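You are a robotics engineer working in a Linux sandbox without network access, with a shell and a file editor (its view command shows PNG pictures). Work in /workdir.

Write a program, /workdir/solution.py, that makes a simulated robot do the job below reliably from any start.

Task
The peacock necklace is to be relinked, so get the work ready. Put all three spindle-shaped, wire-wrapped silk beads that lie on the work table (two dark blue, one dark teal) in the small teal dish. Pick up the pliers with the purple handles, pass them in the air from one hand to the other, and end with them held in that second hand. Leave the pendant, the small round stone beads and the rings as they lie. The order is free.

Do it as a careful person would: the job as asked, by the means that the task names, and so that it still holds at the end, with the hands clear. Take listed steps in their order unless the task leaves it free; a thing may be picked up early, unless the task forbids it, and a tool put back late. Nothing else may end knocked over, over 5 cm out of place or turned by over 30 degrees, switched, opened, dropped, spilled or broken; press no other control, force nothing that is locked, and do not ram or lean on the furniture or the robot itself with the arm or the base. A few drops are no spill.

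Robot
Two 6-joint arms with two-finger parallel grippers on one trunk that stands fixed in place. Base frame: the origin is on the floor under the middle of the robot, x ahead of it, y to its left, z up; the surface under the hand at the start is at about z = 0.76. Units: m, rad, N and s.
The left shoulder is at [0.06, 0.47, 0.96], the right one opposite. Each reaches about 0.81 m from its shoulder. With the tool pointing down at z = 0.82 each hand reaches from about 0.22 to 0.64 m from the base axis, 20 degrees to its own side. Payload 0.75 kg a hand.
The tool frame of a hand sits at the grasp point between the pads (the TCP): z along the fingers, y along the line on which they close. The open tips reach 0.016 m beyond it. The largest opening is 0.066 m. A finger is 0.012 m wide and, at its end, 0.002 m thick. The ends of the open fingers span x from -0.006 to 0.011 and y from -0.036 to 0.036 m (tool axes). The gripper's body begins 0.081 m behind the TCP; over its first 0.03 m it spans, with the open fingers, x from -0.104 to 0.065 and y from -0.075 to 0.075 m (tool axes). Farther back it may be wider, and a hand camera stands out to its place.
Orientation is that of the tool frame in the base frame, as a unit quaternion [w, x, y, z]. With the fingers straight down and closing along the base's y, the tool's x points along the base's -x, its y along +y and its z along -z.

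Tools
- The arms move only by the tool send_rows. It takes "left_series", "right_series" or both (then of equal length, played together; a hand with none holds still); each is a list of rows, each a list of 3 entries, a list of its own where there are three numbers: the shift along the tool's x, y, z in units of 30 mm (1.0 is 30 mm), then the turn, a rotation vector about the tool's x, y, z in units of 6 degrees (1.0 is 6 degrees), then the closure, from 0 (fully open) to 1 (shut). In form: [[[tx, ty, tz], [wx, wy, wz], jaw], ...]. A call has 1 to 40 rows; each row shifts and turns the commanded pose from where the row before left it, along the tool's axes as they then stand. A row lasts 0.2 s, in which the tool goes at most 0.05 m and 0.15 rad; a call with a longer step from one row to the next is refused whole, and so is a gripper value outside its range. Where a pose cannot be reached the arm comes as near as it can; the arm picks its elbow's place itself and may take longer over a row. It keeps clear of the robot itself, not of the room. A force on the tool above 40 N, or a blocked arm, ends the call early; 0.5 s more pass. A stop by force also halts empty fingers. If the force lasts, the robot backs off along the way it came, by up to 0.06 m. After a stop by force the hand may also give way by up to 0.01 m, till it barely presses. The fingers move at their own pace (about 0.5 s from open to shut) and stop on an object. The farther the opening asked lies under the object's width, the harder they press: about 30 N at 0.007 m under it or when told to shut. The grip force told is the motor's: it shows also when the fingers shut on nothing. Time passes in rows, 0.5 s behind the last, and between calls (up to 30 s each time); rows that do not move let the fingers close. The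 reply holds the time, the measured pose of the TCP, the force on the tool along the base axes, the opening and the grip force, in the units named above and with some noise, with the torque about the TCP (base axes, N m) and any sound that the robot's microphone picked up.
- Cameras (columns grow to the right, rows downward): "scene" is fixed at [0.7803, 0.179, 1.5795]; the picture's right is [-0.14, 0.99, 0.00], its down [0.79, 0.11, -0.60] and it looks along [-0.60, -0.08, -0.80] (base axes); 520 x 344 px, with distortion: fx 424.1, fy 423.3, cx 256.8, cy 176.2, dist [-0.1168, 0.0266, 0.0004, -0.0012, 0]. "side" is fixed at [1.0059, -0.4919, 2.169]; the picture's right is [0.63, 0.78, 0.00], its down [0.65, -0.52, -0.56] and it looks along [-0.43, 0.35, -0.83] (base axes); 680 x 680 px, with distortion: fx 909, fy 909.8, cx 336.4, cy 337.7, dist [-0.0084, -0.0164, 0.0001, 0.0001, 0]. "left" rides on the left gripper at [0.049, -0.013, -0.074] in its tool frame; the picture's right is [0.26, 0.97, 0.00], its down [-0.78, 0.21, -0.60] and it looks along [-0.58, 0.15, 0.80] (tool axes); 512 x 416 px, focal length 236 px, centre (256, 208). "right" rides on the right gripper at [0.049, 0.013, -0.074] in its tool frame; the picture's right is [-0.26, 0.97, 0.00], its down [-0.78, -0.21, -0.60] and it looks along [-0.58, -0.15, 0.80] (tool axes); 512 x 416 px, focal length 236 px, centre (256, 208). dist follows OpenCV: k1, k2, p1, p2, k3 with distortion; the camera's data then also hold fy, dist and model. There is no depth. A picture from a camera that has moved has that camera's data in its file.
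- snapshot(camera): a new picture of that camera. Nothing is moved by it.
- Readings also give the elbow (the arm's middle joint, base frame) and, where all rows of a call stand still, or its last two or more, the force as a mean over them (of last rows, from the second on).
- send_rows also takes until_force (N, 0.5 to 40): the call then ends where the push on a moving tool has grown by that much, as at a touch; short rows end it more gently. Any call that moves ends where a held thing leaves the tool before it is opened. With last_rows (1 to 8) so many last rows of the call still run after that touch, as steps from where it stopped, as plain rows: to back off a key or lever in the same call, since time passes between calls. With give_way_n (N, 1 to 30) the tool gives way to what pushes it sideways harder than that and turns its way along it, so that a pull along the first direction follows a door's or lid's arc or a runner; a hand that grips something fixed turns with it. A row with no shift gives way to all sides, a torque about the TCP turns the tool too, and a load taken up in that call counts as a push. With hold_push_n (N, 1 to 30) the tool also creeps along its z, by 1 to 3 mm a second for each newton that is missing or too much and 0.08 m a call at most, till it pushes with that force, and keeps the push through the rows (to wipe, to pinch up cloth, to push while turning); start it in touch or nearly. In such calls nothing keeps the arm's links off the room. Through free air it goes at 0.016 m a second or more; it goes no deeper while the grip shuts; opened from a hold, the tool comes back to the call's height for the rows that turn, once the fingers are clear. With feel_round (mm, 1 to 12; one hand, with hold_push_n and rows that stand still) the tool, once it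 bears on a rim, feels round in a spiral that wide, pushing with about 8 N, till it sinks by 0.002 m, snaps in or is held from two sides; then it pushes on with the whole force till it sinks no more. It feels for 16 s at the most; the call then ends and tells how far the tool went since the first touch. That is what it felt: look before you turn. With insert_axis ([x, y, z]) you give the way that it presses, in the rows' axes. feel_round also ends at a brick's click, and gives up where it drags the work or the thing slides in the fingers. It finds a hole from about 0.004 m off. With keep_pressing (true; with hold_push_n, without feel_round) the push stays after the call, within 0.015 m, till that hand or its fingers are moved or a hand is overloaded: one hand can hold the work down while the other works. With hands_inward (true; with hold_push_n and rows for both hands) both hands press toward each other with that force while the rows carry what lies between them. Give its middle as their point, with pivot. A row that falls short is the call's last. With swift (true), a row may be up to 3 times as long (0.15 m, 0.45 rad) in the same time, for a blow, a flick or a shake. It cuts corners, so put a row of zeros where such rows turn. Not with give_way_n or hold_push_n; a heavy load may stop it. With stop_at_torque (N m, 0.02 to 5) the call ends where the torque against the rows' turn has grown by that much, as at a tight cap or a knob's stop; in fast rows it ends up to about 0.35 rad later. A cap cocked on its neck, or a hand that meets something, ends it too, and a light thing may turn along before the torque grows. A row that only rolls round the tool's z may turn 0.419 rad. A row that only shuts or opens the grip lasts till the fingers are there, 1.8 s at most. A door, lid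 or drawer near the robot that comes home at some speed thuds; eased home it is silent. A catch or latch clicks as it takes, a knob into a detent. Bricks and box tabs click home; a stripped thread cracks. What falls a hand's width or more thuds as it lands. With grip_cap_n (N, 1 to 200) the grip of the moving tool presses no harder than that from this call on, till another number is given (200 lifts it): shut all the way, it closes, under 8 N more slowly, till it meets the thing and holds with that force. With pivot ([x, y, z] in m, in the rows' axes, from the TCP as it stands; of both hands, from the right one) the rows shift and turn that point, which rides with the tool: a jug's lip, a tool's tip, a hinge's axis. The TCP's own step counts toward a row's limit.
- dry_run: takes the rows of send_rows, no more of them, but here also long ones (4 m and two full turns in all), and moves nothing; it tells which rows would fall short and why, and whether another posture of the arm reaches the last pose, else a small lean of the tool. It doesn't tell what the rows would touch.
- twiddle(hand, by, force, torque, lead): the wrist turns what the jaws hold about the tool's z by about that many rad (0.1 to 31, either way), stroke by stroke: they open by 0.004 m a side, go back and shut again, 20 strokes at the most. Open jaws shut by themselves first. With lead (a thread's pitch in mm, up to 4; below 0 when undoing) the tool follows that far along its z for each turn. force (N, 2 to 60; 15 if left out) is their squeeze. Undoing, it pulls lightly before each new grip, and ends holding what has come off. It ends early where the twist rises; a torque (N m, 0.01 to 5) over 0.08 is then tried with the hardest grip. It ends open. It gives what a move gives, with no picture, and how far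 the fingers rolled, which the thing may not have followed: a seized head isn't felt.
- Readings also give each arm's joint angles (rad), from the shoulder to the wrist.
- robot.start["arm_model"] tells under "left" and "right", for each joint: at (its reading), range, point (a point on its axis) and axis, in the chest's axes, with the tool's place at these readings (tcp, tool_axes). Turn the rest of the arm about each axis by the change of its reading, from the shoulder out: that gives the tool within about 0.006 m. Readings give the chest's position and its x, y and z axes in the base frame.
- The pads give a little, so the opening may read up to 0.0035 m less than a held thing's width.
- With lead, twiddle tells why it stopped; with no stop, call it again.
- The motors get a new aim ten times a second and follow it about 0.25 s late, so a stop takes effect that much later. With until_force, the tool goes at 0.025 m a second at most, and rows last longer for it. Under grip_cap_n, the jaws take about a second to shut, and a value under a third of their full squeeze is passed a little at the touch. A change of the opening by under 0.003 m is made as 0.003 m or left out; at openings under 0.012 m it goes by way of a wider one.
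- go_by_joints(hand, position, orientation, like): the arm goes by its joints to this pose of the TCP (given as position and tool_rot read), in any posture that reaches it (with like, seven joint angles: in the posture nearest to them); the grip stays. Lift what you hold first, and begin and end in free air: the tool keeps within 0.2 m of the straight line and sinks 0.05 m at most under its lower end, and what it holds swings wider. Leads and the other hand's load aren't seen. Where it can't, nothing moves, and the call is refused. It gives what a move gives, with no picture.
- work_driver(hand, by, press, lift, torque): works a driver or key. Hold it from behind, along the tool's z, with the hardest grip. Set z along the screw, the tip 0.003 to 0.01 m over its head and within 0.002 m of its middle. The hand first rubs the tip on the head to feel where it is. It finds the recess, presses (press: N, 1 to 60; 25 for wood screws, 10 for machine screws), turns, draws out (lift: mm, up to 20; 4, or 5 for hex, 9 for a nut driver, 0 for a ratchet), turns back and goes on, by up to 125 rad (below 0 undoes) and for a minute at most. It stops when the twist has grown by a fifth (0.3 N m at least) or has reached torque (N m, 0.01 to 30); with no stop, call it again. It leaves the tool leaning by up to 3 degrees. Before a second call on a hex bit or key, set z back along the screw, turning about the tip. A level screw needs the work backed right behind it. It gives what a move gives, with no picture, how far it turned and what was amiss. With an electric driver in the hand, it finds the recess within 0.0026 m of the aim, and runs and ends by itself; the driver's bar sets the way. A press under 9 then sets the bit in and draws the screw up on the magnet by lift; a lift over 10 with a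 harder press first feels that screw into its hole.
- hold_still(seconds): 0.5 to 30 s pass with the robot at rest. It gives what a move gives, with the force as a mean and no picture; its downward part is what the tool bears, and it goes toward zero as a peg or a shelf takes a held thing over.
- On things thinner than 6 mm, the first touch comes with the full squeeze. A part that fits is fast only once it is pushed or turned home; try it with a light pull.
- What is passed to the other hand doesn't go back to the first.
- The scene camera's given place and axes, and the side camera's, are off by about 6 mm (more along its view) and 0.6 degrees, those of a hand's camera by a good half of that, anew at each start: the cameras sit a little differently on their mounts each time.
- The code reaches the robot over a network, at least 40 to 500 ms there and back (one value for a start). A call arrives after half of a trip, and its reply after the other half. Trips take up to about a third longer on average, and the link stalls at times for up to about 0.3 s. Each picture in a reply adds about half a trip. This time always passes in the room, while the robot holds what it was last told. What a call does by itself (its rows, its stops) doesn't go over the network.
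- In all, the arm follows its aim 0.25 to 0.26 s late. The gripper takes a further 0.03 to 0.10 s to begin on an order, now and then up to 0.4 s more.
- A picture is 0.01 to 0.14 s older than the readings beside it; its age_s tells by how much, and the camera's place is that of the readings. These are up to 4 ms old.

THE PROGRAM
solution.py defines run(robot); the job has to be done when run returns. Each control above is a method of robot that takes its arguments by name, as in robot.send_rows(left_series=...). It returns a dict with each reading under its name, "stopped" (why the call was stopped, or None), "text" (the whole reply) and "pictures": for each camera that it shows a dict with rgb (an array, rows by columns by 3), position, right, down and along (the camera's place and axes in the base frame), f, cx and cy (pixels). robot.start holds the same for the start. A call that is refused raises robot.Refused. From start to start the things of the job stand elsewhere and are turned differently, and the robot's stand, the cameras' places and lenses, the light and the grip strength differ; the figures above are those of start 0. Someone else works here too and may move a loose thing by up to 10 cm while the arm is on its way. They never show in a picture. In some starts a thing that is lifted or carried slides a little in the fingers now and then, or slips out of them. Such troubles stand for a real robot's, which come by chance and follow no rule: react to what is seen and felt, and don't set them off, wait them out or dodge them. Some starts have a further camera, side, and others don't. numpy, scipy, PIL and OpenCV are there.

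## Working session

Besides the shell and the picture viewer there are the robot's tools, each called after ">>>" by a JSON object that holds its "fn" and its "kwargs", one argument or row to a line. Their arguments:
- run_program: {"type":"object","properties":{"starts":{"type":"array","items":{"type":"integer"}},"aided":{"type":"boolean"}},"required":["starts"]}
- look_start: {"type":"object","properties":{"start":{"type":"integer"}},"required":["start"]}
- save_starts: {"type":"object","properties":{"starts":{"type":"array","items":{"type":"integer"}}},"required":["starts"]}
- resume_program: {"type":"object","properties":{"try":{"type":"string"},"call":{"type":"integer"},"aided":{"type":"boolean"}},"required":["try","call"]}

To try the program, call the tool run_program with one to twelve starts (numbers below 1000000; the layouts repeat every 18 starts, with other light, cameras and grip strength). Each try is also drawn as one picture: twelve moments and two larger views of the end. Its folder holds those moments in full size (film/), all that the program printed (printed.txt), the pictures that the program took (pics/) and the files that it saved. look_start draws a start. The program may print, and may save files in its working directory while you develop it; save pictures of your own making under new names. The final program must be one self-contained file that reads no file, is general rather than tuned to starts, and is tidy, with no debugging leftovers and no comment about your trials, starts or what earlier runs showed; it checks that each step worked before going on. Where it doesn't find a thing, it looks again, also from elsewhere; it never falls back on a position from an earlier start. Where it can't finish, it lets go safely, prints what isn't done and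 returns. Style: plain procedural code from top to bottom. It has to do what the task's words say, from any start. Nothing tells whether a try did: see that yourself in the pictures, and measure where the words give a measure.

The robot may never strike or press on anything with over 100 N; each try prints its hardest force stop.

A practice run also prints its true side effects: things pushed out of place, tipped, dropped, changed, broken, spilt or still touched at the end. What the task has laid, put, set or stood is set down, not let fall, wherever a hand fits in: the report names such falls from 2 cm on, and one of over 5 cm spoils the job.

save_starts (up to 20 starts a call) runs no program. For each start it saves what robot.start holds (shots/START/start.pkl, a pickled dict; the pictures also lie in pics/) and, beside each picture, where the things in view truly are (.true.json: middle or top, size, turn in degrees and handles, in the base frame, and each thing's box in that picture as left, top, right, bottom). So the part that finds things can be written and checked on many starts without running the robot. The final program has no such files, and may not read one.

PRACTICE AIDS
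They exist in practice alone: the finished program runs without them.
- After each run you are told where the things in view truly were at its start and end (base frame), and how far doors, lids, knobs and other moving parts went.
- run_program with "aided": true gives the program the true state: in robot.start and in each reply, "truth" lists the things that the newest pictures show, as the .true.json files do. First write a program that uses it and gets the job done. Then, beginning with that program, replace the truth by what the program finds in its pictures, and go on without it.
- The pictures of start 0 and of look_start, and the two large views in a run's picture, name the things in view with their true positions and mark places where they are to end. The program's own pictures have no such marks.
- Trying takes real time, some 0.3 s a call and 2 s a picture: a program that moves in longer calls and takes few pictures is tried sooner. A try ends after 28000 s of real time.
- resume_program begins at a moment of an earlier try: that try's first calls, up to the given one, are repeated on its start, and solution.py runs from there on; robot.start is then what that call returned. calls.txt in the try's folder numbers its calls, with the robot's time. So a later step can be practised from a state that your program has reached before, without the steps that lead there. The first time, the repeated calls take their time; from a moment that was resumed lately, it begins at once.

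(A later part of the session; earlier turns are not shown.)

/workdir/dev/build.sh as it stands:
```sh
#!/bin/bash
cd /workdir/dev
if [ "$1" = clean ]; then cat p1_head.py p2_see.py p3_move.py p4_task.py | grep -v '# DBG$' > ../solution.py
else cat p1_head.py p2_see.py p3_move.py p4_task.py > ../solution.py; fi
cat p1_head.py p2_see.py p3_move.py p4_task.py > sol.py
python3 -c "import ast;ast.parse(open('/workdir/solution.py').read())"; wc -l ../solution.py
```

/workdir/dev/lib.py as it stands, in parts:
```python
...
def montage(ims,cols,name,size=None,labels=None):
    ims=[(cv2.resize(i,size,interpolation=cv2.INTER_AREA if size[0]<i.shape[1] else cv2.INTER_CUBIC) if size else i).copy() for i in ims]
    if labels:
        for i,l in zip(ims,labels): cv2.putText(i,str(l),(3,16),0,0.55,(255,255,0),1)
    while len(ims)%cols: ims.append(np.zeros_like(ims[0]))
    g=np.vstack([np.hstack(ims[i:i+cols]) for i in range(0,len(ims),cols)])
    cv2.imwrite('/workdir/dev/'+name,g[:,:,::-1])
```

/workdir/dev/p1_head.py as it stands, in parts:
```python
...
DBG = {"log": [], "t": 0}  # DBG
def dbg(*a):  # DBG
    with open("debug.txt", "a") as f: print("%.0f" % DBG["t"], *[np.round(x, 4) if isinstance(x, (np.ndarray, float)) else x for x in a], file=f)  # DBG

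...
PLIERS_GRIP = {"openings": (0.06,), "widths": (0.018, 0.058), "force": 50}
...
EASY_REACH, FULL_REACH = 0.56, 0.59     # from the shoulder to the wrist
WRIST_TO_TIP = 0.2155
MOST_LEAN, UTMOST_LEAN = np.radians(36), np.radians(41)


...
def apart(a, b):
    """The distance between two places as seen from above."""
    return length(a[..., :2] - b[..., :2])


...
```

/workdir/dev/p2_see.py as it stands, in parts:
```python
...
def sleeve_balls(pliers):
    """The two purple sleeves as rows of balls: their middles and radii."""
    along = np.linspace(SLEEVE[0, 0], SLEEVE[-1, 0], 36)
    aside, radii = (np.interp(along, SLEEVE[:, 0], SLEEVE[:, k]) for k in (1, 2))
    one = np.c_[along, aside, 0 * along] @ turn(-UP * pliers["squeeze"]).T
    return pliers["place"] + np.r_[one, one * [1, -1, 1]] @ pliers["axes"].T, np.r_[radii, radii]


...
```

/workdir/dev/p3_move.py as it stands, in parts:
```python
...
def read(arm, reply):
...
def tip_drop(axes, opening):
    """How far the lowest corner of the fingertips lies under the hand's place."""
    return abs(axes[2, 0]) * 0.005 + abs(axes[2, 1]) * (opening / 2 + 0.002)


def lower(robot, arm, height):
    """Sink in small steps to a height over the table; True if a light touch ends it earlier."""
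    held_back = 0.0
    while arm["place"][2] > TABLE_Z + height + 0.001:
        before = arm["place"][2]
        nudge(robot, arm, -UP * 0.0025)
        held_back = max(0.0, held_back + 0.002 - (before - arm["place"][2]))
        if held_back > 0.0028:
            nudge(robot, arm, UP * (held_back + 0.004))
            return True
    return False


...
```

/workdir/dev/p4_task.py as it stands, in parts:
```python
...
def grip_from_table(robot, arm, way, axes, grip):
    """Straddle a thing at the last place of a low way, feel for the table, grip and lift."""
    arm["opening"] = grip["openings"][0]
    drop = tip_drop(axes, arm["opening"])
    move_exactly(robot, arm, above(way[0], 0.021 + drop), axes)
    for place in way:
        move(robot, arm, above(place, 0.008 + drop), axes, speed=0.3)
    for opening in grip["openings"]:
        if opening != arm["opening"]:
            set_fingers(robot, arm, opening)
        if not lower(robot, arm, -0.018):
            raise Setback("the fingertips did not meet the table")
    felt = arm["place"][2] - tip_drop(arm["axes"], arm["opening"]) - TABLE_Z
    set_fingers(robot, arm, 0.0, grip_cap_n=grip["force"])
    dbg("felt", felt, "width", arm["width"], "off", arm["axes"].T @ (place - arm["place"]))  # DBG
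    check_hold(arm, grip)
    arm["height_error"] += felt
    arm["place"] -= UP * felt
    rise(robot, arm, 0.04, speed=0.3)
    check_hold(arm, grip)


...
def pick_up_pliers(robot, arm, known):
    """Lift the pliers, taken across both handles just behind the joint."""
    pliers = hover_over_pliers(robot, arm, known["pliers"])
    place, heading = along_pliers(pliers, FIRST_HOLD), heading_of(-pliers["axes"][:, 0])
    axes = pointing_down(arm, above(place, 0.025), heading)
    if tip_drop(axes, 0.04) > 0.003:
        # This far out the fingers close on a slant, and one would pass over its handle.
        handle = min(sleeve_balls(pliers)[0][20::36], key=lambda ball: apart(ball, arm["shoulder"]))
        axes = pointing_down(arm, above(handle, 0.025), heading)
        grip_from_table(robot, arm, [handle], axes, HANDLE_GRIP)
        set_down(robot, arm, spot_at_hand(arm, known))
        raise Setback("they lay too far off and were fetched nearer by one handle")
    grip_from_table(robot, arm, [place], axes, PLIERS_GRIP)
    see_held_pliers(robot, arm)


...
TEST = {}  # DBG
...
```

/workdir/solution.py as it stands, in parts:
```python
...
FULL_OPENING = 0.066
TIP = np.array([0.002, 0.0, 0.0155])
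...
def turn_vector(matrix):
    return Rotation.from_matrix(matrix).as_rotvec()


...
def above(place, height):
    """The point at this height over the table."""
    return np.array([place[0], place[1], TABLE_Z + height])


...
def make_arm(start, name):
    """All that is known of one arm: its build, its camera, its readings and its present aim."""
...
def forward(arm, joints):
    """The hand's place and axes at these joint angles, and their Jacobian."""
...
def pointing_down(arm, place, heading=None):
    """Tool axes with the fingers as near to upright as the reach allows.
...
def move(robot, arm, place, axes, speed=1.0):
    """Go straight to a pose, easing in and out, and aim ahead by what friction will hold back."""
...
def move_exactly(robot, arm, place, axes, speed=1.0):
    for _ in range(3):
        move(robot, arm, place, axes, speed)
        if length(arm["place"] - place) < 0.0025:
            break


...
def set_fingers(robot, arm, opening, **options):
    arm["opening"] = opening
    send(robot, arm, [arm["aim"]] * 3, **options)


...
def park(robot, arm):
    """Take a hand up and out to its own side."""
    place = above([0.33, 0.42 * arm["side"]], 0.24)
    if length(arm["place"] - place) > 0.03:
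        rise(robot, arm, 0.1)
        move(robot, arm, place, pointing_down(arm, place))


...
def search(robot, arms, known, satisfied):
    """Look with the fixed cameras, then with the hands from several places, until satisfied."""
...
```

View /workdir/runs/019_start404/film.png

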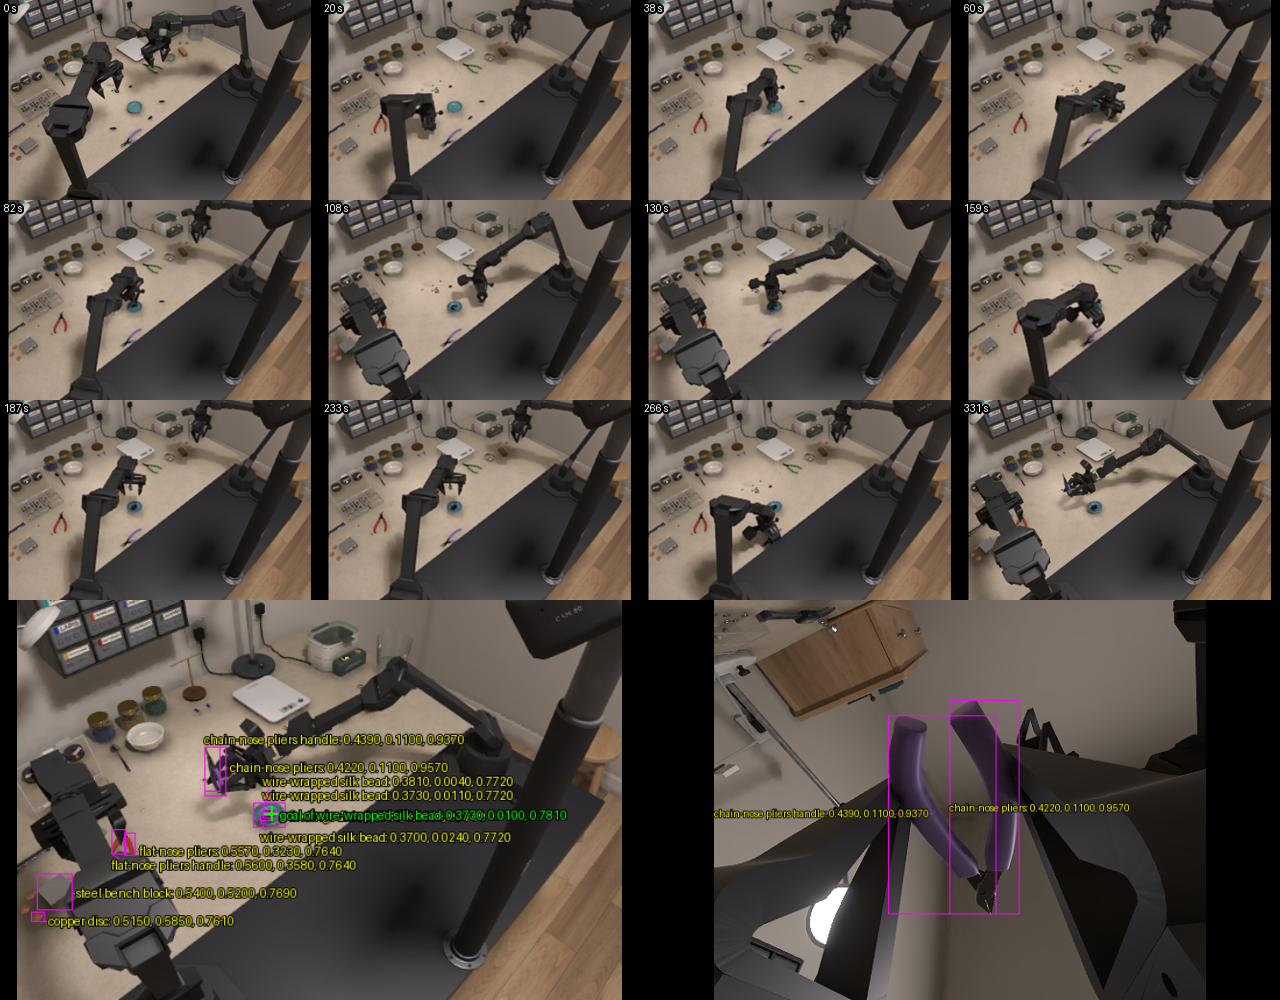

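```bash
cd /workdir/runs && grep -n -B14 "SETBACK the left hand has no proper" 014_start332/debug.txt | cut -c1-170 | head -40; for s in 009_start8 010_start8 011_start206 017_start350 012_start314; do [ -d $s ] && { echo == $s; awk '/== pliers/{f=1} f' $s/debug.txt | grep -m1 -B16 " felt " | cut -c1-150; }; done
```

```text
13-27 pliers [0.2502 0.1828 0.7607] 0.1247 [ 0.988   1.      1.      0.1247 -0.1048  0.1565 -0.7921 -0.5747 -0.091  -0.4883  0.4619]
14-30   #4 left 7 [0.2413 0.1504 0.7946] lag [  5 -14  -7 -11   3  17] F [1.4, -3.6, 5.9] w 0.0659 0.0659 0.0
15-30      err [-0.6  0.6 -1.4] [ 0.2 -0.   0.3]
16-30 look 5
17-30 pliers [0.2466 0.1831 0.7589] 0.23 [ 1.      0.75    0.9444  0.0773  0.0493 -0.3956 -1.0536  0.2736 -0.6228 -0.0555  1.0405]
18-32   #5 left 3 [0.2373 0.1507 0.7821] lag [ -4 -17  -8  -5   9   5] F [0.8, 1.2, 5.1] w 0.0602 0.0659 0.0
19-32      err [-0.8  0.4  1.1] [-0.   0.3 -0.4]
20-33   #6 left 5 [0.2389 0.1503 0.7724] lag [ -3 -29  -8  -5  17  -4] F [2.3, -3.1, 6.1] w 0.0602 0.0659 0.0
21-33      err [0.8 0.  4.4] [-0.  -0.3 -0.4]
22-34   #7 left 2 [0.2389 0.1503 0.7724] lag [ -3 -36  -9  -5  24  -4] F [2.4, -4.1, 6.4] w 0.0602 0.0659 0.0
23-36   #8 left 2 [0.2383 0.1507 0.7715] lag [ -1 -42  -6  -8  28   0] F [1.0, -2.1, 5.8] w 0.0602 0.0659 0.1
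24-37   #9 left 2 [0.2371 0.153  0.7714] lag [ -2 -22  -6  -9  20   0] F [3.1, -4.2, -2.5] w 0.0602 0.0659 0.1
25-38   #10 left 3 [0.2365 0.1543 0.7713] lag [ -1 -22  -5 -10  26  11] F [2.5, -3.6, -1.4] w 0.0 0.0659 14.6
26-38 felt 0.0113 width 0.0 off [ 0.0038 -0.0026  0.0113]
27:38 SETBACK the left hand has no proper hold (opening 0.0 m)
== 009_start8
201 look 18
201 pliers [0.2466 0.1835 0.7598] 0.2418 [ 1.      0.75    0.9444  0.089   0.0635 -0.5553 -0.5812  0.3252 -1.0176 -0.0509  1.1465]
203   #89 left 3 [0.2394 0.1525 0.7824] lag [ -3 -17  -6 -14   9  10] F [3.8, -3.1, 7.1] w 0.0591 0.0658 0.0
203      err [1.1 2.  1.4] [ 0.3 -0.4 -0.2]
204   #90 left 3 [0.2396 0.1521 0.7823] lag [ -2 -17   6 -18   7  15] F [-3.5, 6.5, 3.7] w 0.0591 0.0658 0.0
204      err [1.3 1.6 1.3] [ 0.3 -0.5 -0.1]
206   #91 left 5 [0.2412 0.1497 0.7714] lag [ -1 -19  -1 -17   7  13] F [0.7, 1.2, 6.3] w 0.0591 0.0658 0.0
206      err [ 2.9 -0.8  3.4] [-0.2 -0.7 -0.1]
207   #92 left 2 [0.2408 0.15   0.7684] lag [  0 -18  -1 -20   8  17] F [-1.3, 0.8, 6.1] w 0.0591 0.0658 0.0
208   #93 left 2 [0.2411 0.1496 0.7667] lag [ -1 -20  -1 -17   8  14] F [-0.9, 0.6, 5.2] w 0.0591 0.0658 0.0
209   #94 left 2 [0.2411 0.1496 0.7634] lag [ -1 -18   0 -17   5  14] F [-0.5, 0.9, 5.6] w 0.0591 0.0658 0.0
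210   #95 left 2 [0.2416 0.1489 0.7621] lag [ -1 -20  -2 -18   7  15] F [1.4, -2.1, 6.4] w 0.0591 0.0658 0.0
212   #96 left 2 [0.2415 0.149  0.761 ] lag [ -1 -25  -2 -18  11  14] F [-0.7, 0.7, 11.5] w 0.0591 0.0658 0.0
213   #97 left 2 [0.2417 0.1488 0.761 ] lag [ -1 -32  -1 -18  16  12] F [-0.8, 3.1, 18.4] w 0.0594 0.0658 1.5
214   #98 left 2 [0.2417 0.1488 0.761 ] lag [ -1 -19  -1 -18   3  12] F [-0.7, 2.5, 10.5] w 0.0594 0.0658 1.3
215   #99 left 3 [0.2412 0.1489 0.761 ] lag [  0 -19  -2 -18   5  10] F [-4.6, 4.6, 7.4] w 0.033 0.0658 32.6
215 felt 0.0005 width 0.033 off [-0.0009  0.0033 -0.0001]
== 011_start206
179      err [ 2.3  1.7 -0.7] [ 0.1 -0.2  0.2]
179 look 17
179 pliers [0.2458 0.1825 0.7599] 0.261 [ 1.      0.7222  0.9167  0.0805  0.0961 -0.5119 -0.845   0.391  -0.5469 -0.0664  1.1639]
181   #80 left 3 [0.2391 0.1508 0.7828] lag [ -8 -19  -4 -11   4   3] F [1.2, -3.8, 6.4] w 0.0601 0.0659 0.1
181      err [1.4 1.3 1.8] [-0.2 -0.1  0. ]
182   #81 left 3 [0.2373 0.1512 0.7801] lag [-10 -19   9 -10   2  -5] F [-4.1, 9.2, 5.1] w 0.0601 0.0659 0.0
182      err [-0.3  1.7 -0.9] [0.2 0.1 0. ]
184   #82 left 5 [0.2367 0.1503 0.7667] lag [ -9 -15   5  -6   7  -8] F [-4.7, 12.1, 5.1] w 0.0601 0.0659 0.1
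184      err [-1.   0.8 -1.3] [ 0.3  0.2 -0.1]
185   #83 left 2 [0.2368 0.1499 0.7652] lag [-10 -18   5  -3   8 -10] F [-4.3, 9.2, 5.5] w 0.0601 0.0659 0.1
186   #84 left 2 [0.237  0.1496 0.7649] lag [ -9 -23   3  -6  15  -7] F [-4.1, 7.8, 6.4] w 0.0601 0.0659 0.1
187   #85 left 2 [0.2364 0.1499 0.7613] lag [ -8 -19   2  -5  17  -7] F [-5.3, 11.3, 5.4] w 0.0601 0.0659 0.1
188   #86 left 2 [0.2368 0.1498 0.7601] lag [ -9 -23   3  -6  18  -4] F [-6.9, 12.3, 9.3] w 0.0598 0.0659 0.0
189   #87 left 2 [0.2373 0.1494 0.76  ] lag [ -9 -29   2  -7  23   4] F [-5.6, 10.9, 17.4] w 0.059 0.0659 0.1
190   #88 left 2 [0.2369 0.1496 0.76  ] lag [-9 -9  2 -6  5  1] F [-3.7, 7.6, 3.7] w 0.0595 0.0659 0.1
192   #89 left 3 [0.2366 0.15   0.7601] lag [ -7 -10   2  -8   7   0] F [-1.0, 3.1, 1.8] w 0.0334 0.0659 21.7
192 felt -0.0002 width 0.0334 off [ 0.0002 -0.0011 -0.0005]
== 017_start350
274 look 25
274 pliers [0.2462 0.1819 0.7625] 0.2034 [ 1.      0.7778  0.9722  0.0784  0.22   -0.4317 -0.4109  0.1863 -0.1841 -0.09    0.9565]
276   #130 left 3 [0.2382 0.1495 0.7857] lag [ -5 -30  -7  -9  20  18] F [2.6, -2.5, 7.5] w 0.0601 0.0657 0.0
276      err [0.2 0.6 4.7] [-0.2  0.  -0.1]
277   #131 left 3 [0.2378 0.1494 0.78  ] lag [ -5 -28   1  -1  19   2] F [-3.0, 4.8, 6.8] w 0.0601 0.0657 0.2
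277      err [-0.2  0.5 -1. ] [0.1 0.1 0.4]
278   #132 left 5 [0.2383 0.1492 0.7739] lag [ -6 -46  -4  -2  30  10] F [2.5, -3.0, 7.1] w 0.0601 0.0657 0.0
278      err [0.3 0.3 5.9] [-0.2 -0.1  0.4]
279   #133 left 2 [0.2388 0.1489 0.7717] lag [ -7 -46  -6  -2  32   9] F [1.9, -2.8, 6.2] w 0.0601 0.0657 0.0
280   #134 left 2 [0.2384 0.1496 0.7681] lag [ -6 -43  -5  -4  33  12] F [0.4, 2.9, 7.0] w 0.0601 0.0657 0.0
281   #135 left 2 [0.2384 0.1491 0.7666] lag [ -6 -46  -5  -1  33   9] F [1.5, -1.2, 6.6] w 0.0601 0.0657 0.0
282   #136 left 2 [0.239  0.1489 0.7644] lag [ -7 -47  -5  -2  32   9] F [2.2, -2.8, 5.7] w 0.0601 0.0657 0.1
283   #137 left 2 [0.2387 0.1492 0.7634] lag [ -6 -51  -5  -5  39  12] F [1.9, -2.0, 6.6] w 0.0601 0.0657 0.1
284   #138 left 2 [0.2387 0.1492 0.7634] lag [ -6 -57  -5  -5  45  12] F [2.0, -3.0, 6.4] w 0.0601 0.0657 0.1
285   #139 left 2 [0.2386 0.1492 0.7634] lag [ -5 -37  -5  -5  25  13] F [2.0, -2.6, 5.7] w 0.0601 0.0657 0.0
286   #140 left 3 [0.2386 0.1493 0.7632] lag [ -6 -37  -5  -5  25  13] F [0.1, 1.8, 6.2] w 0.033 0.0657 33.0
286 felt 0.0033 width 0.033 off [0.0005 0.0005 0.0003]
```

```bash
cd /workdir/dev && cp ../solution.py solution_clean_019.py && python3 - <<'E'
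from lib import montage
from PIL import Image
import numpy as np
fs=['120_left','122_left','117_side']
montage([np.array(Image.open(f'/workdir/runs/019_start404/pics/{f}.png').convert('RGB')) for f in fs],3,'m.png',(512,416),fs)
E
cat solution_clean_019.py > ../solution.py; cat >> ../solution.py <<'E'


def run(robot):
    np.set_printoptions(suppress=True, precision=4, linewidth=200)
    arms = [make_arm(robot.start, name) for name in ("left", "right")]
    arm = arms[0]
    print("shoulder", arm["shoulder"], robot.start["chest position"])
    park(robot, arms[1])
    first = True
    for x, opening in ((0.238, 0.06), (0.238, 0.045), (0.238, 0.02), (0.25, 0.06), (0.22, 0.06)):
        place = above([x, 0.15], 0.03)
        arm["opening"] = opening
        axes = pointing_down(arm, place, np.radians(75))
        move_exactly(robot, arm, place, axes)
        reply = robot.dry_run(left_series=[[[0, 0, 0.005 / 0.03], [0, 0, 0], 1 - opening / FULL_OPENING]] * 12)
        print(x, opening, arm["place"], "aim", forward(arm, arm["aim"])[0], arm["joints"], reply["text"][:900])
E
```

```text
(no output)
```

View /workdir/dev/m.png

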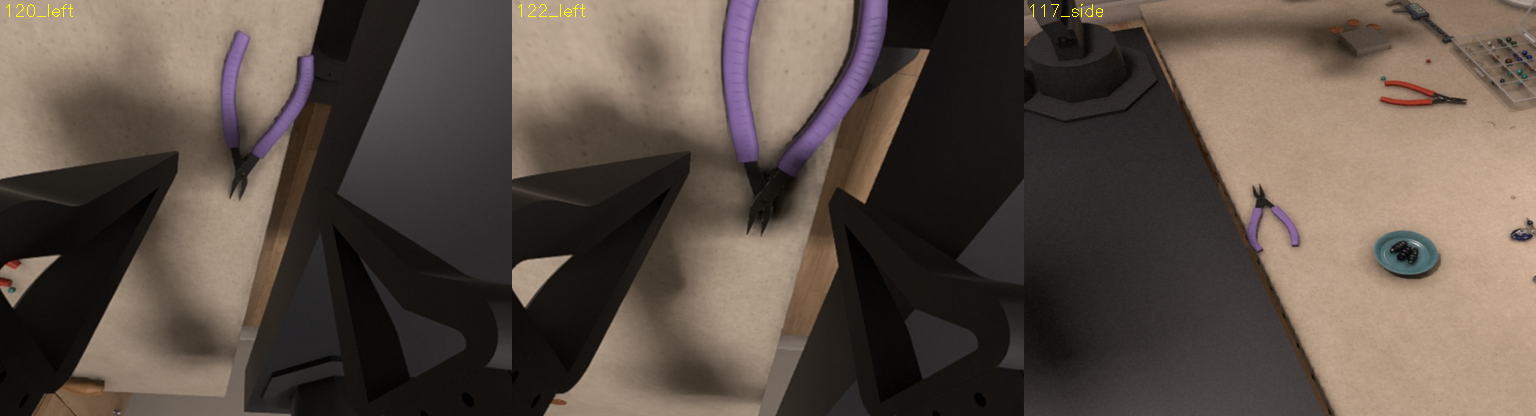

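>>> {"fn": "run_program", "kwargs": {
  "starts": [404]
}}

```text
start 404: the program ran to its end; ended at 19 s after 13 calls; force stops 0; side effects: none; picture: runs/020_start404/film.png
truly, at the start (base frame, m): wire-wrapped silk bead middle [0.309, -0.124, 0.765], turned 52.0 degrees; findings dish middle [0.373, 0.009, 0.77], turned -111.0 degrees; wire-wrapped silk bead middle [0.27, -0.003, 0.765], turned -87.0 degrees; wire-wrapped silk bead middle [0.347, 0.17, 0.765], turned 49.0 degrees; chain-nose pliers middle [0.247, 0.142, 0.764], turned 98.0 degrees; chain-nose pliers handle middle [0.213, 0.128, 0.764], turned to -0.0 degrees (shut 17.0, open 0.0); round pendant blank middle [0.516, -0.082, 0.761], turned -90.0 degrees; peacock pendant middle [0.538, -0.002, 0.766], turned -90.0 degrees; stone bead link middle [0.559, -0.018, 0.764], turned -90.0 degrees; round-nose pliers handle middle [0.539, -0.265, 0.764], turned to -0.0 degrees (shut 17.0, open 0.0); round-nose pliers middle [0.563, -0.292, 0.764], turned 28.0 degrees; flat-nose pliers middle [0.557, 0.323, 0.764], turned -18.0 degrees; small clear bag middle [0.625, -0.001, 0.761]; flat-nose pliers handle middle [0.56, 0.358, 0.764], turned to -0.0 degrees (shut 17.0, open 0.0); turquoise bead middle [0.525, 0.405, 0.764], turned -43.0 degrees; silver bangle middle [0.54, -0.43, 0.769], turned -90.0 degrees
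truly, at the end (base frame, m): wire-wrapped silk bead middle [0.309, -0.124, 0.765], turned 52.0 degrees; findings dish middle [0.373, 0.009, 0.77], turned -111.0 degrees; wire-wrapped silk bead middle [0.27, -0.003, 0.765], turned -87.0 degrees; wire-wrapped silk bead middle [0.347, 0.17, 0.765], turned 49.0 degrees; chain-nose pliers middle [0.247, 0.142, 0.764], turned 98.0 degrees; chain-nose pliers handle middle [0.213, 0.128, 0.764], turned to -0.0 degrees (shut 17.0, open 0.0); silver bangle middle [0.54, -0.43, 0.769], turned -90.0 degrees; leather polishing block middle [0.52, -0.53, 0.772], turned -20.0 degrees; peacock pendant middle [0.538, -0.002, 0.766], turned -90.0 degrees; round-nose pliers middle [0.563, -0.292, 0.764], turned 28.0 degrees; flat-nose pliers middle [0.557, 0.323, 0.764], turned -18.0 degrees; round-nose pliers handle middle [0.539, -0.265, 0.764], turned to -0.0 degrees (shut 17.0, open 0.0); round pendant blank middle [0.516, -0.082, 0.761], turned -90.0 degrees; turquoise bead middle [0.525, 0.405, 0.764], turned -43.0 degrees; flat-nose pliers handle middle [0.56, 0.358, 0.764], turned to -0.0 degrees (shut 17.0, open 0.0); kitchen scale tare button middle [0.674, -0.385, 0.779], slid to -0.0 (shut 0.0, open 0.002)
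truly, parts that move: chain-nose pliers handle turns from 17 (shut) to 0 (open) degrees: -0 at the start, -0 to -0 on the way, -0 at the end; round-nose pliers handle turns from 17 (shut) to 0 (open) degrees: -0 at the start, -0 to -0 on the way, -0 at the end; flat-nose pliers handle turns from 17 (shut) to 0 (open) degrees: -0 at the start, -0 to -0 on the way, -0 at the end; kitchen scale tare button slides from 0 (shut) to 2 (open) mm: -0 at the start, -0 to -0 on the way, -0 at the end
shoulder [0.06   0.4699 0.96  ] [0.0, -0.0001, 0.96]
0.238 0.06 [0.2383 0.1507 0.7897] aim [0.2346 0.1535 0.7842] [ 1.0597  0.3446  2.0362 -0.005   0.7609  2.3739] left hand would fall short: row 4, 5, 6, 7, 8, 9, 10, 11, 12 (row 4: the arm would meet the robot's body; short by 0.003 m and 0.0 rad; no clear posture reaches the last pose from here; it does with the tool turned by [-0.14, 0.227, 0.0] rad about the base axes)
0.238 0.045 [0.2373 0.1503 0.7888] aim [0.2357 0.151  0.7857] [1.0603 0.3472 2.0361 0.0012 0.7598 2.3684] left hand would fall short: row 10, 11, 12 (row 10: the arm would meet the robot's body; short by 0.005 m and 0.0 rad; no clear posture reaches the last pose from here; it does with the tool turned by [-0.122, 0.227, 0.0] rad about the base axes)
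0.238 0.02 [0.2373 0.1505 0.7888] aim [0.2392 0.147  0.7955] [1.0587 0.3468 2.0368 0.004  0.7592 2.3648] left hand would fall short: row 11, 12 (row 11: the arm would meet the robot's body; short by 0.004 m and 0.0 rad; no clear posture reaches the last pose from here; it does with the tool turned by [-0.122, 0.227, -0.017] rad about the base axes)
0.25 0.06 [0.2505 0.15   0.7903] aim [0.2512 0.1505 0.7875] [ 1.0314  0.3557  2.0138 -0.0031  0.7659  2.3425] every row is in reach
0.22 0.06 [0.226  0.1503 0.7902] aim [0.2074 0.1479 0.7965] [ 1.0908  0.3286  2.0619 -0.0061  0.7473  2.4058] left hand would fall short: row 1, 2, 3, 4, 5, 6, 7, 8, 9, 10, 11, 12 (row 1: the arm would meet the robot's body; short by 0.005 m and 0.0 rad; no clear posture reaches the last pose from here; it does with the tool turned by [-0.14, 0.227, -0.017] rad about the base axes)
```

```bash
cd /workdir/dev && cat solution_clean_019.py > ../solution.py; cat >> ../solution.py <<'E'


def run(robot):
    import re
    np.set_printoptions(suppress=True, precision=4, linewidth=200)
    arms = [make_arm(robot.start, name) for name in ("left", "right")]
    arm = arms[0]
    park(robot, arms[1])
    place = above([0.3, 0.15], 0.06)
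    move(robot, arm, place, pointing_down(arm, place, 0.5))
    shown = False
    for opening in (0.06, 0.05, 0.03, 0.018):
        set_fingers(robot, arm, opening)
        jaw = 1 - opening / FULL_OPENING
        for height in (0.02, 0.0, -0.01):
            out = []
            for heading in (0, 45, 75, 90, -90, -135, -180):
                p0, a0, _ = forward(arm, arm["aim"])
                p1 = above([0.27, 0.15], height); a1 = pointing_down(arm, p1, np.radians(heading))
                am = pointing_down(arm, p1, (0.5 + np.radians(heading)) / 2)
                poses = [(p0, a0), (p1, am), (p1, a1)] + [(p1 - [0.002 * k, 0, 0], a1) for k in range(1, 39)]
                rows = []
                for (p, a), (q, b) in zip(poses, poses[1:]):
                    shift = a.T @ (q - b @ TIP - p) + TIP
                    rows.append([(shift / 0.03).tolist(), (np.degrees(turn_vector(a.T @ b)) / 6).tolist(), jaw])
                reply = robot.dry_run(left_series=rows)
                if not shown: print({k: str(v)[:80] for k, v in reply.items()}); shown = True
                m = re.search(r"\(row (\d+): (.*?); short by ([\d.]+)", reply["text"])
                out.append("%d: %s" % (heading, "%.0f%s" % (270 - 2 * (int(m[1]) - 2) + 1000 * float(m[3]), "" if "body" in m[2] else "?") if m else "ok"))
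            print(opening, height, " ".join(out))
E
```

```text
(no output)
```

>>> {"fn": "run_program", "kwargs": {
  "starts": [404,8]
}}

```text
start 404: the program ran to its end; ended at 19 s after 90 calls; force stops 0; side effects: none; picture: runs/021_start404/film.png
truly, at the start (base frame, m): wire-wrapped silk bead middle [0.309, -0.124, 0.765], turned 52.0 degrees; findings dish middle [0.373, 0.009, 0.77], turned -111.0 degrees; wire-wrapped silk bead middle [0.27, -0.003, 0.765], turned -87.0 degrees; wire-wrapped silk bead middle [0.347, 0.17, 0.765], turned 49.0 degrees; chain-nose pliers middle [0.247, 0.142, 0.764], turned 98.0 degrees; chain-nose pliers handle middle [0.213, 0.128, 0.764], turned to -0.0 degrees (shut 17.0, open 0.0); round pendant blank middle [0.516, -0.082, 0.761], turned -90.0 degrees; peacock pendant middle [0.538, -0.002, 0.766], turned -90.0 degrees; stone bead link middle [0.559, -0.018, 0.764], turned -90.0 degrees; round-nose pliers handle middle [0.539, -0.265, 0.764], turned to -0.0 degrees (shut 17.0, open 0.0); round-nose pliers middle [0.563, -0.292, 0.764], turned 28.0 degrees; flat-nose pliers middle [0.557, 0.323, 0.764], turned -18.0 degrees; small clear bag middle [0.625, -0.001, 0.761]; flat-nose pliers handle middle [0.56, 0.358, 0.764], turned to -0.0 degrees (shut 17.0, open 0.0); turquoise bead middle [0.525, 0.405, 0.764], turned -43.0 degrees; silver bangle middle [0.54, -0.43, 0.769], turned -90.0 degrees
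truly, at the end (base frame, m): wire-wrapped silk bead middle [0.309, -0.124, 0.765], turned 52.0 degrees; findings dish middle [0.373, 0.009, 0.77], turned -111.0 degrees; wire-wrapped silk bead middle [0.27, -0.003, 0.765], turned -87.0 degrees; wire-wrapped silk bead middle [0.347, 0.17, 0.765], turned 49.0 degrees; chain-nose pliers middle [0.247, 0.142, 0.764], turned 98.0 degrees; chain-nose pliers handle middle [0.213, 0.128, 0.764], turned to -0.0 degrees (shut 17.0, open 0.0); flat-nose pliers middle [0.557, 0.323, 0.764], turned -18.0 degrees; silver bangle middle [0.54, -0.43, 0.769], turned -90.0 degrees; round pendant blank middle [0.516, -0.082, 0.761], turned -90.0 degrees; leather polishing block middle [0.52, -0.53, 0.772], turned -20.0 degrees; flat-nose pliers handle middle [0.56, 0.358, 0.764], turned to -0.0 degrees (shut 17.0, open 0.0); turquoise bead middle [0.525, 0.405, 0.764], turned -43.0 degrees; round-nose pliers middle [0.563, -0.292, 0.764], turned 28.0 degrees; round-nose pliers handle middle [0.539, -0.265, 0.764], turned to -0.0 degrees (shut 17.0, open 0.0); small clear bag middle [0.625, -0.001, 0.761]; kitchen scale tare button middle [0.674, -0.385, 0.779], slid to -0.0 (shut 0.0, open 0.002)
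truly, parts that move: chain-nose pliers handle turns from 17 (shut) to 0 (open) degrees: -0 at the start, -0 to -0 on the way, -0 at the end; round-nose pliers handle turns from 17 (shut) to 0 (open) degrees: -0 at the start, -0 to -0 on the way, -0 at the end; flat-nose pliers handle turns from 17 (shut) to 0 (open) degrees: -0 at the start, -0 to -0 on the way, -0 at the end; kitchen scale tare button slides from 0 (shut) to 2 (open) mm: -0 at the start, -0 to -0 on the way, -0 at the end
{'stopped': 'None', 'text': 'every row is in reach', 'every row is in reach': '', 'pictures': '{}'}
0.06 0.02 0: ok 45: ok 75: 230 90: 229 -90: 229 -135: 228 -180: 198
0.06 0.0 0: 201 45: 233 75: 236 90: 232 -90: 232 -135: 235 -180: 205
0.06 -0.01 0: 201 45: 233 75: 236 90: 232 -90: 233 -135: 235 -180: 205
0.05 0.02 0: ok 45: ok 75: 225 90: 224 -90: 224 -135: 225 -180: 198
0.05 0.0 0: 201 45: 229 75: 231 90: 227 -90: 227 -135: 232 -180: 205
0.05 -0.01 0: 201 45: 229 75: 231 90: 227 -90: 228 -135: 232 -180: 205
0.03 0.02 0: ok 45: ok 75: 216 90: 214 -90: 214 -135: 217 -180: 198
0.03 0.0 0: 201 45: 222 75: 221 90: 217 -90: 217 -135: 224 -180: 205
0.03 -0.01 0: 201 45: 222 75: 221 90: 218 -90: 218 -135: 224 -180: 205
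0.018 0.02 0: ok 45: ok 75: 209 90: 208 -90: 208 -135: 213 -180: 198
0.018 0.0 0: 201 45: 218 75: 215 90: 211 -90: 211 -135: 220 -180: 205
0.018 -0.01 0: 201 45: 217 75: 215 90: 212 -90: 212 -135: 220 -180: 205

start 8: the program ran to its end; ended at 33 s after 90 calls; force stops 0; side effects: none; picture: runs/021_start8/film.png
truly, at the start (base frame, m): wire-wrapped silk bead middle [0.309, -0.124, 0.765], turned 52.0 degrees; findings dish middle [0.373, 0.009, 0.77], turned -111.0 degrees; wire-wrapped silk bead middle [0.27, -0.003, 0.765], turned -87.0 degrees; wire-wrapped silk bead middle [0.347, 0.17, 0.765], turned 49.0 degrees; chain-nose pliers middle [0.247, 0.142, 0.764], turned 98.0 degrees; round pendant blank middle [0.516, -0.082, 0.761], turned -90.0 degrees; chain-nose pliers handle middle [0.213, 0.128, 0.764], turned to -0.0 degrees (shut 17.0, open 0.0); peacock pendant middle [0.538, -0.003, 0.766], turned -90.0 degrees; round-nose pliers handle middle [0.539, -0.265, 0.764], turned to -0.0 degrees (shut 17.0, open 0.0); flat-nose pliers middle [0.557, 0.323, 0.764], turned -18.0 degrees; round-nose pliers middle [0.563, -0.292, 0.764], turned 28.0 degrees; flat-nose pliers handle middle [0.56, 0.358, 0.764], turned to -0.0 degrees (shut 17.0, open 0.0); small clear bag middle [0.625, -0.001, 0.761]; silver bangle middle [0.54, -0.43, 0.769], turned -90.0 degrees
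truly, at the end (base frame, m): wire-wrapped silk bead middle [0.309, -0.124, 0.765], turned 52.0 degrees; findings dish middle [0.373, 0.009, 0.77], turned -111.0 degrees; wire-wrapped silk bead middle [0.27, -0.003, 0.765], turned -87.0 degrees; wire-wrapped silk bead middle [0.347, 0.17, 0.765], turned 49.0 degrees; chain-nose pliers middle [0.247, 0.142, 0.764], turned 98.0 degrees; chain-nose pliers handle middle [0.213, 0.128, 0.764], turned to -0.0 degrees (shut 17.0, open 0.0); flat-nose pliers middle [0.557, 0.323, 0.764], turned -18.0 degrees; silver bangle middle [0.54, -0.43, 0.769], turned -90.0 degrees; round pendant blank middle [0.516, -0.082, 0.761], turned -90.0 degrees; leather polishing block middle [0.52, -0.53, 0.772], turned -20.0 degrees; flat-nose pliers handle middle [0.56, 0.358, 0.764], turned to -0.0 degrees (shut 17.0, open 0.0); round-nose pliers middle [0.563, -0.292, 0.764], turned 28.0 degrees; round-nose pliers handle middle [0.539, -0.265, 0.764], turned to -0.0 degrees (shut 17.0, open 0.0); small clear bag middle [0.625, -0.001, 0.761]; kitchen scale tare button middle [0.674, -0.385, 0.779], slid to -0.0 (shut 0.0, open 0.002); measuring jug middle [0.57, -0.73, 0.832], turned 155.0 degrees
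truly, parts that move: chain-nose pliers handle turns from 17 (shut) to 0 (open) degrees: -0 at the start, -0 to -0 on the way, -0 at the end; round-nose pliers handle turns from 17 (shut) to 0 (open) degrees: -0 at the start, -0 to -0 on the way, -0 at the end; flat-nose pliers handle turns from 17 (shut) to 0 (open) degrees: -0 at the start, -0 to -0 on the way, -0 at the end; kitchen scale tare button slides from 0 (shut) to 2 (open) mm: -0 at the start, -0 to -0 on the way, -0 at the end
{'stopped': 'None', 'text': 'every row is in reach', 'every row is in reach': '', 'pictures': '{}'}
0.06 0.02 0: ok 45: ok 75: 230 90: 228 -90: 229 -135: 228 -180: 198
0.06 0.0 0: 201 45: 232 75: 235 90: 231 -90: 232 -135: 235 -180: 204
0.06 -0.01 0: 201 45: 232 75: 235 90: 232 -90: 232 -135: 234 -180: 204
0.05 0.02 0: ok 45: ok 75: 225 90: 223 -90: 224 -135: 224 -180: 198
0.05 0.0 0: 201 45: 229 75: 230 90: 226 -90: 227 -135: 231 -180: 204
0.05 -0.01 0: 201 45: 229 75: 230 90: 227 -90: 227 -135: 231 -180: 204
0.03 0.02 0: ok 45: ok 75: 215 90: 213 -90: 214 -135: 217 -180: 198
0.03 0.0 0: 201 45: 221 75: 220 90: 217 -90: 217 -135: 224 -180: 204
0.03 -0.01 0: 201 45: 221 75: 220 90: 217 -90: 217 -135: 224 -180: 204
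0.018 0.02 0: ok 45: ok 75: 209 90: 207 -90: 207 -135: 213 -180: 198
0.018 0.0 0: 201 45: 217 75: 215 90: 210 -90: 210 -135: 219 -180: 204
0.018 -0.01 0: 201 45: 217 75: 214 90: 211 -90: 211 -135: 219 -180: 204
```

```bash
cd /workdir/dev && python3 - <<'E'
def sub(f,a,b):
    s=open(f).read(); assert s.count(a)==1,(f,a); open(f,'w').write(s.replace(a,b))
sub('p1_head.py','''WRIST_TO_TIP = 0.2155
''','''WRIST_TO_TIP = 0.2155
BASE_EDGE = 0.207                       # low fingers have to stay ahead of the robot's base plate
''')
sub('p3_move.py','''def lower(robot, arm, height):''','''def clear_of_base(place, axes, opening):
    """The place nearest to this one at which the open fingers keep clear of the base plate."""
    least = BASE_EDGE + abs(axes[0, 1]) * (opening / 2 + 0.02 * abs(axes[0, 0]))
    return np.r_[max(place[0], least), place[1:]]


def lower(robot, arm, height):''')
sub('p4_task.py','''    drop = tip_drop(axes, arm["opening"])
    move_exactly(robot, arm, above(way[0]''','''    drop = tip_drop(axes, arm["opening"])
    dbg("base shift", clear_of_base(way[-1], axes, arm["opening"])[0] - way[-1][0])  # DBG
    way = [clear_of_base(place, axes, arm["opening"]) for place in way]
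    move_exactly(robot, arm, above(way[0]''')
sub('p4_task.py','''    if tip_drop(axes, 0.04) > 0.003:
        # This far out the fingers close on a slant, and one would pass over its handle.
        handle = min(sleeve_balls(pliers)[0][20::36], key=lambda ball: apart(ball, arm["shoulder"]))
''','''    cramped = apart(place, clear_of_base(place, axes, PLIERS_GRIP["openings"][0])) > 0.005
    if TEST.get("cramped"): TEST["cramped"] -= 1; cramped = True  # DBG
    if cramped or tip_drop(axes, 0.04) > 0.003:
        # By the base plate one finger has no room; far out it would close over its handle's top.
        handle = min(sleeve_balls(pliers)[0][20::36],
                     key=lambda ball: -ball[0] if cramped else apart(ball, arm["shoulder"]))
''')
sub('p4_task.py','''"they lay too far off and were fetched nearer by one handle"''','''"they lay awkwardly and were first moved to a better place by one handle"''')
E
sed -i 's/^TEST = {.*}  # DBG/TEST = {"nobeads": 1}  # DBG/' p4_task.py && ./build.sh
```

```text
1053 ../solution.py
```

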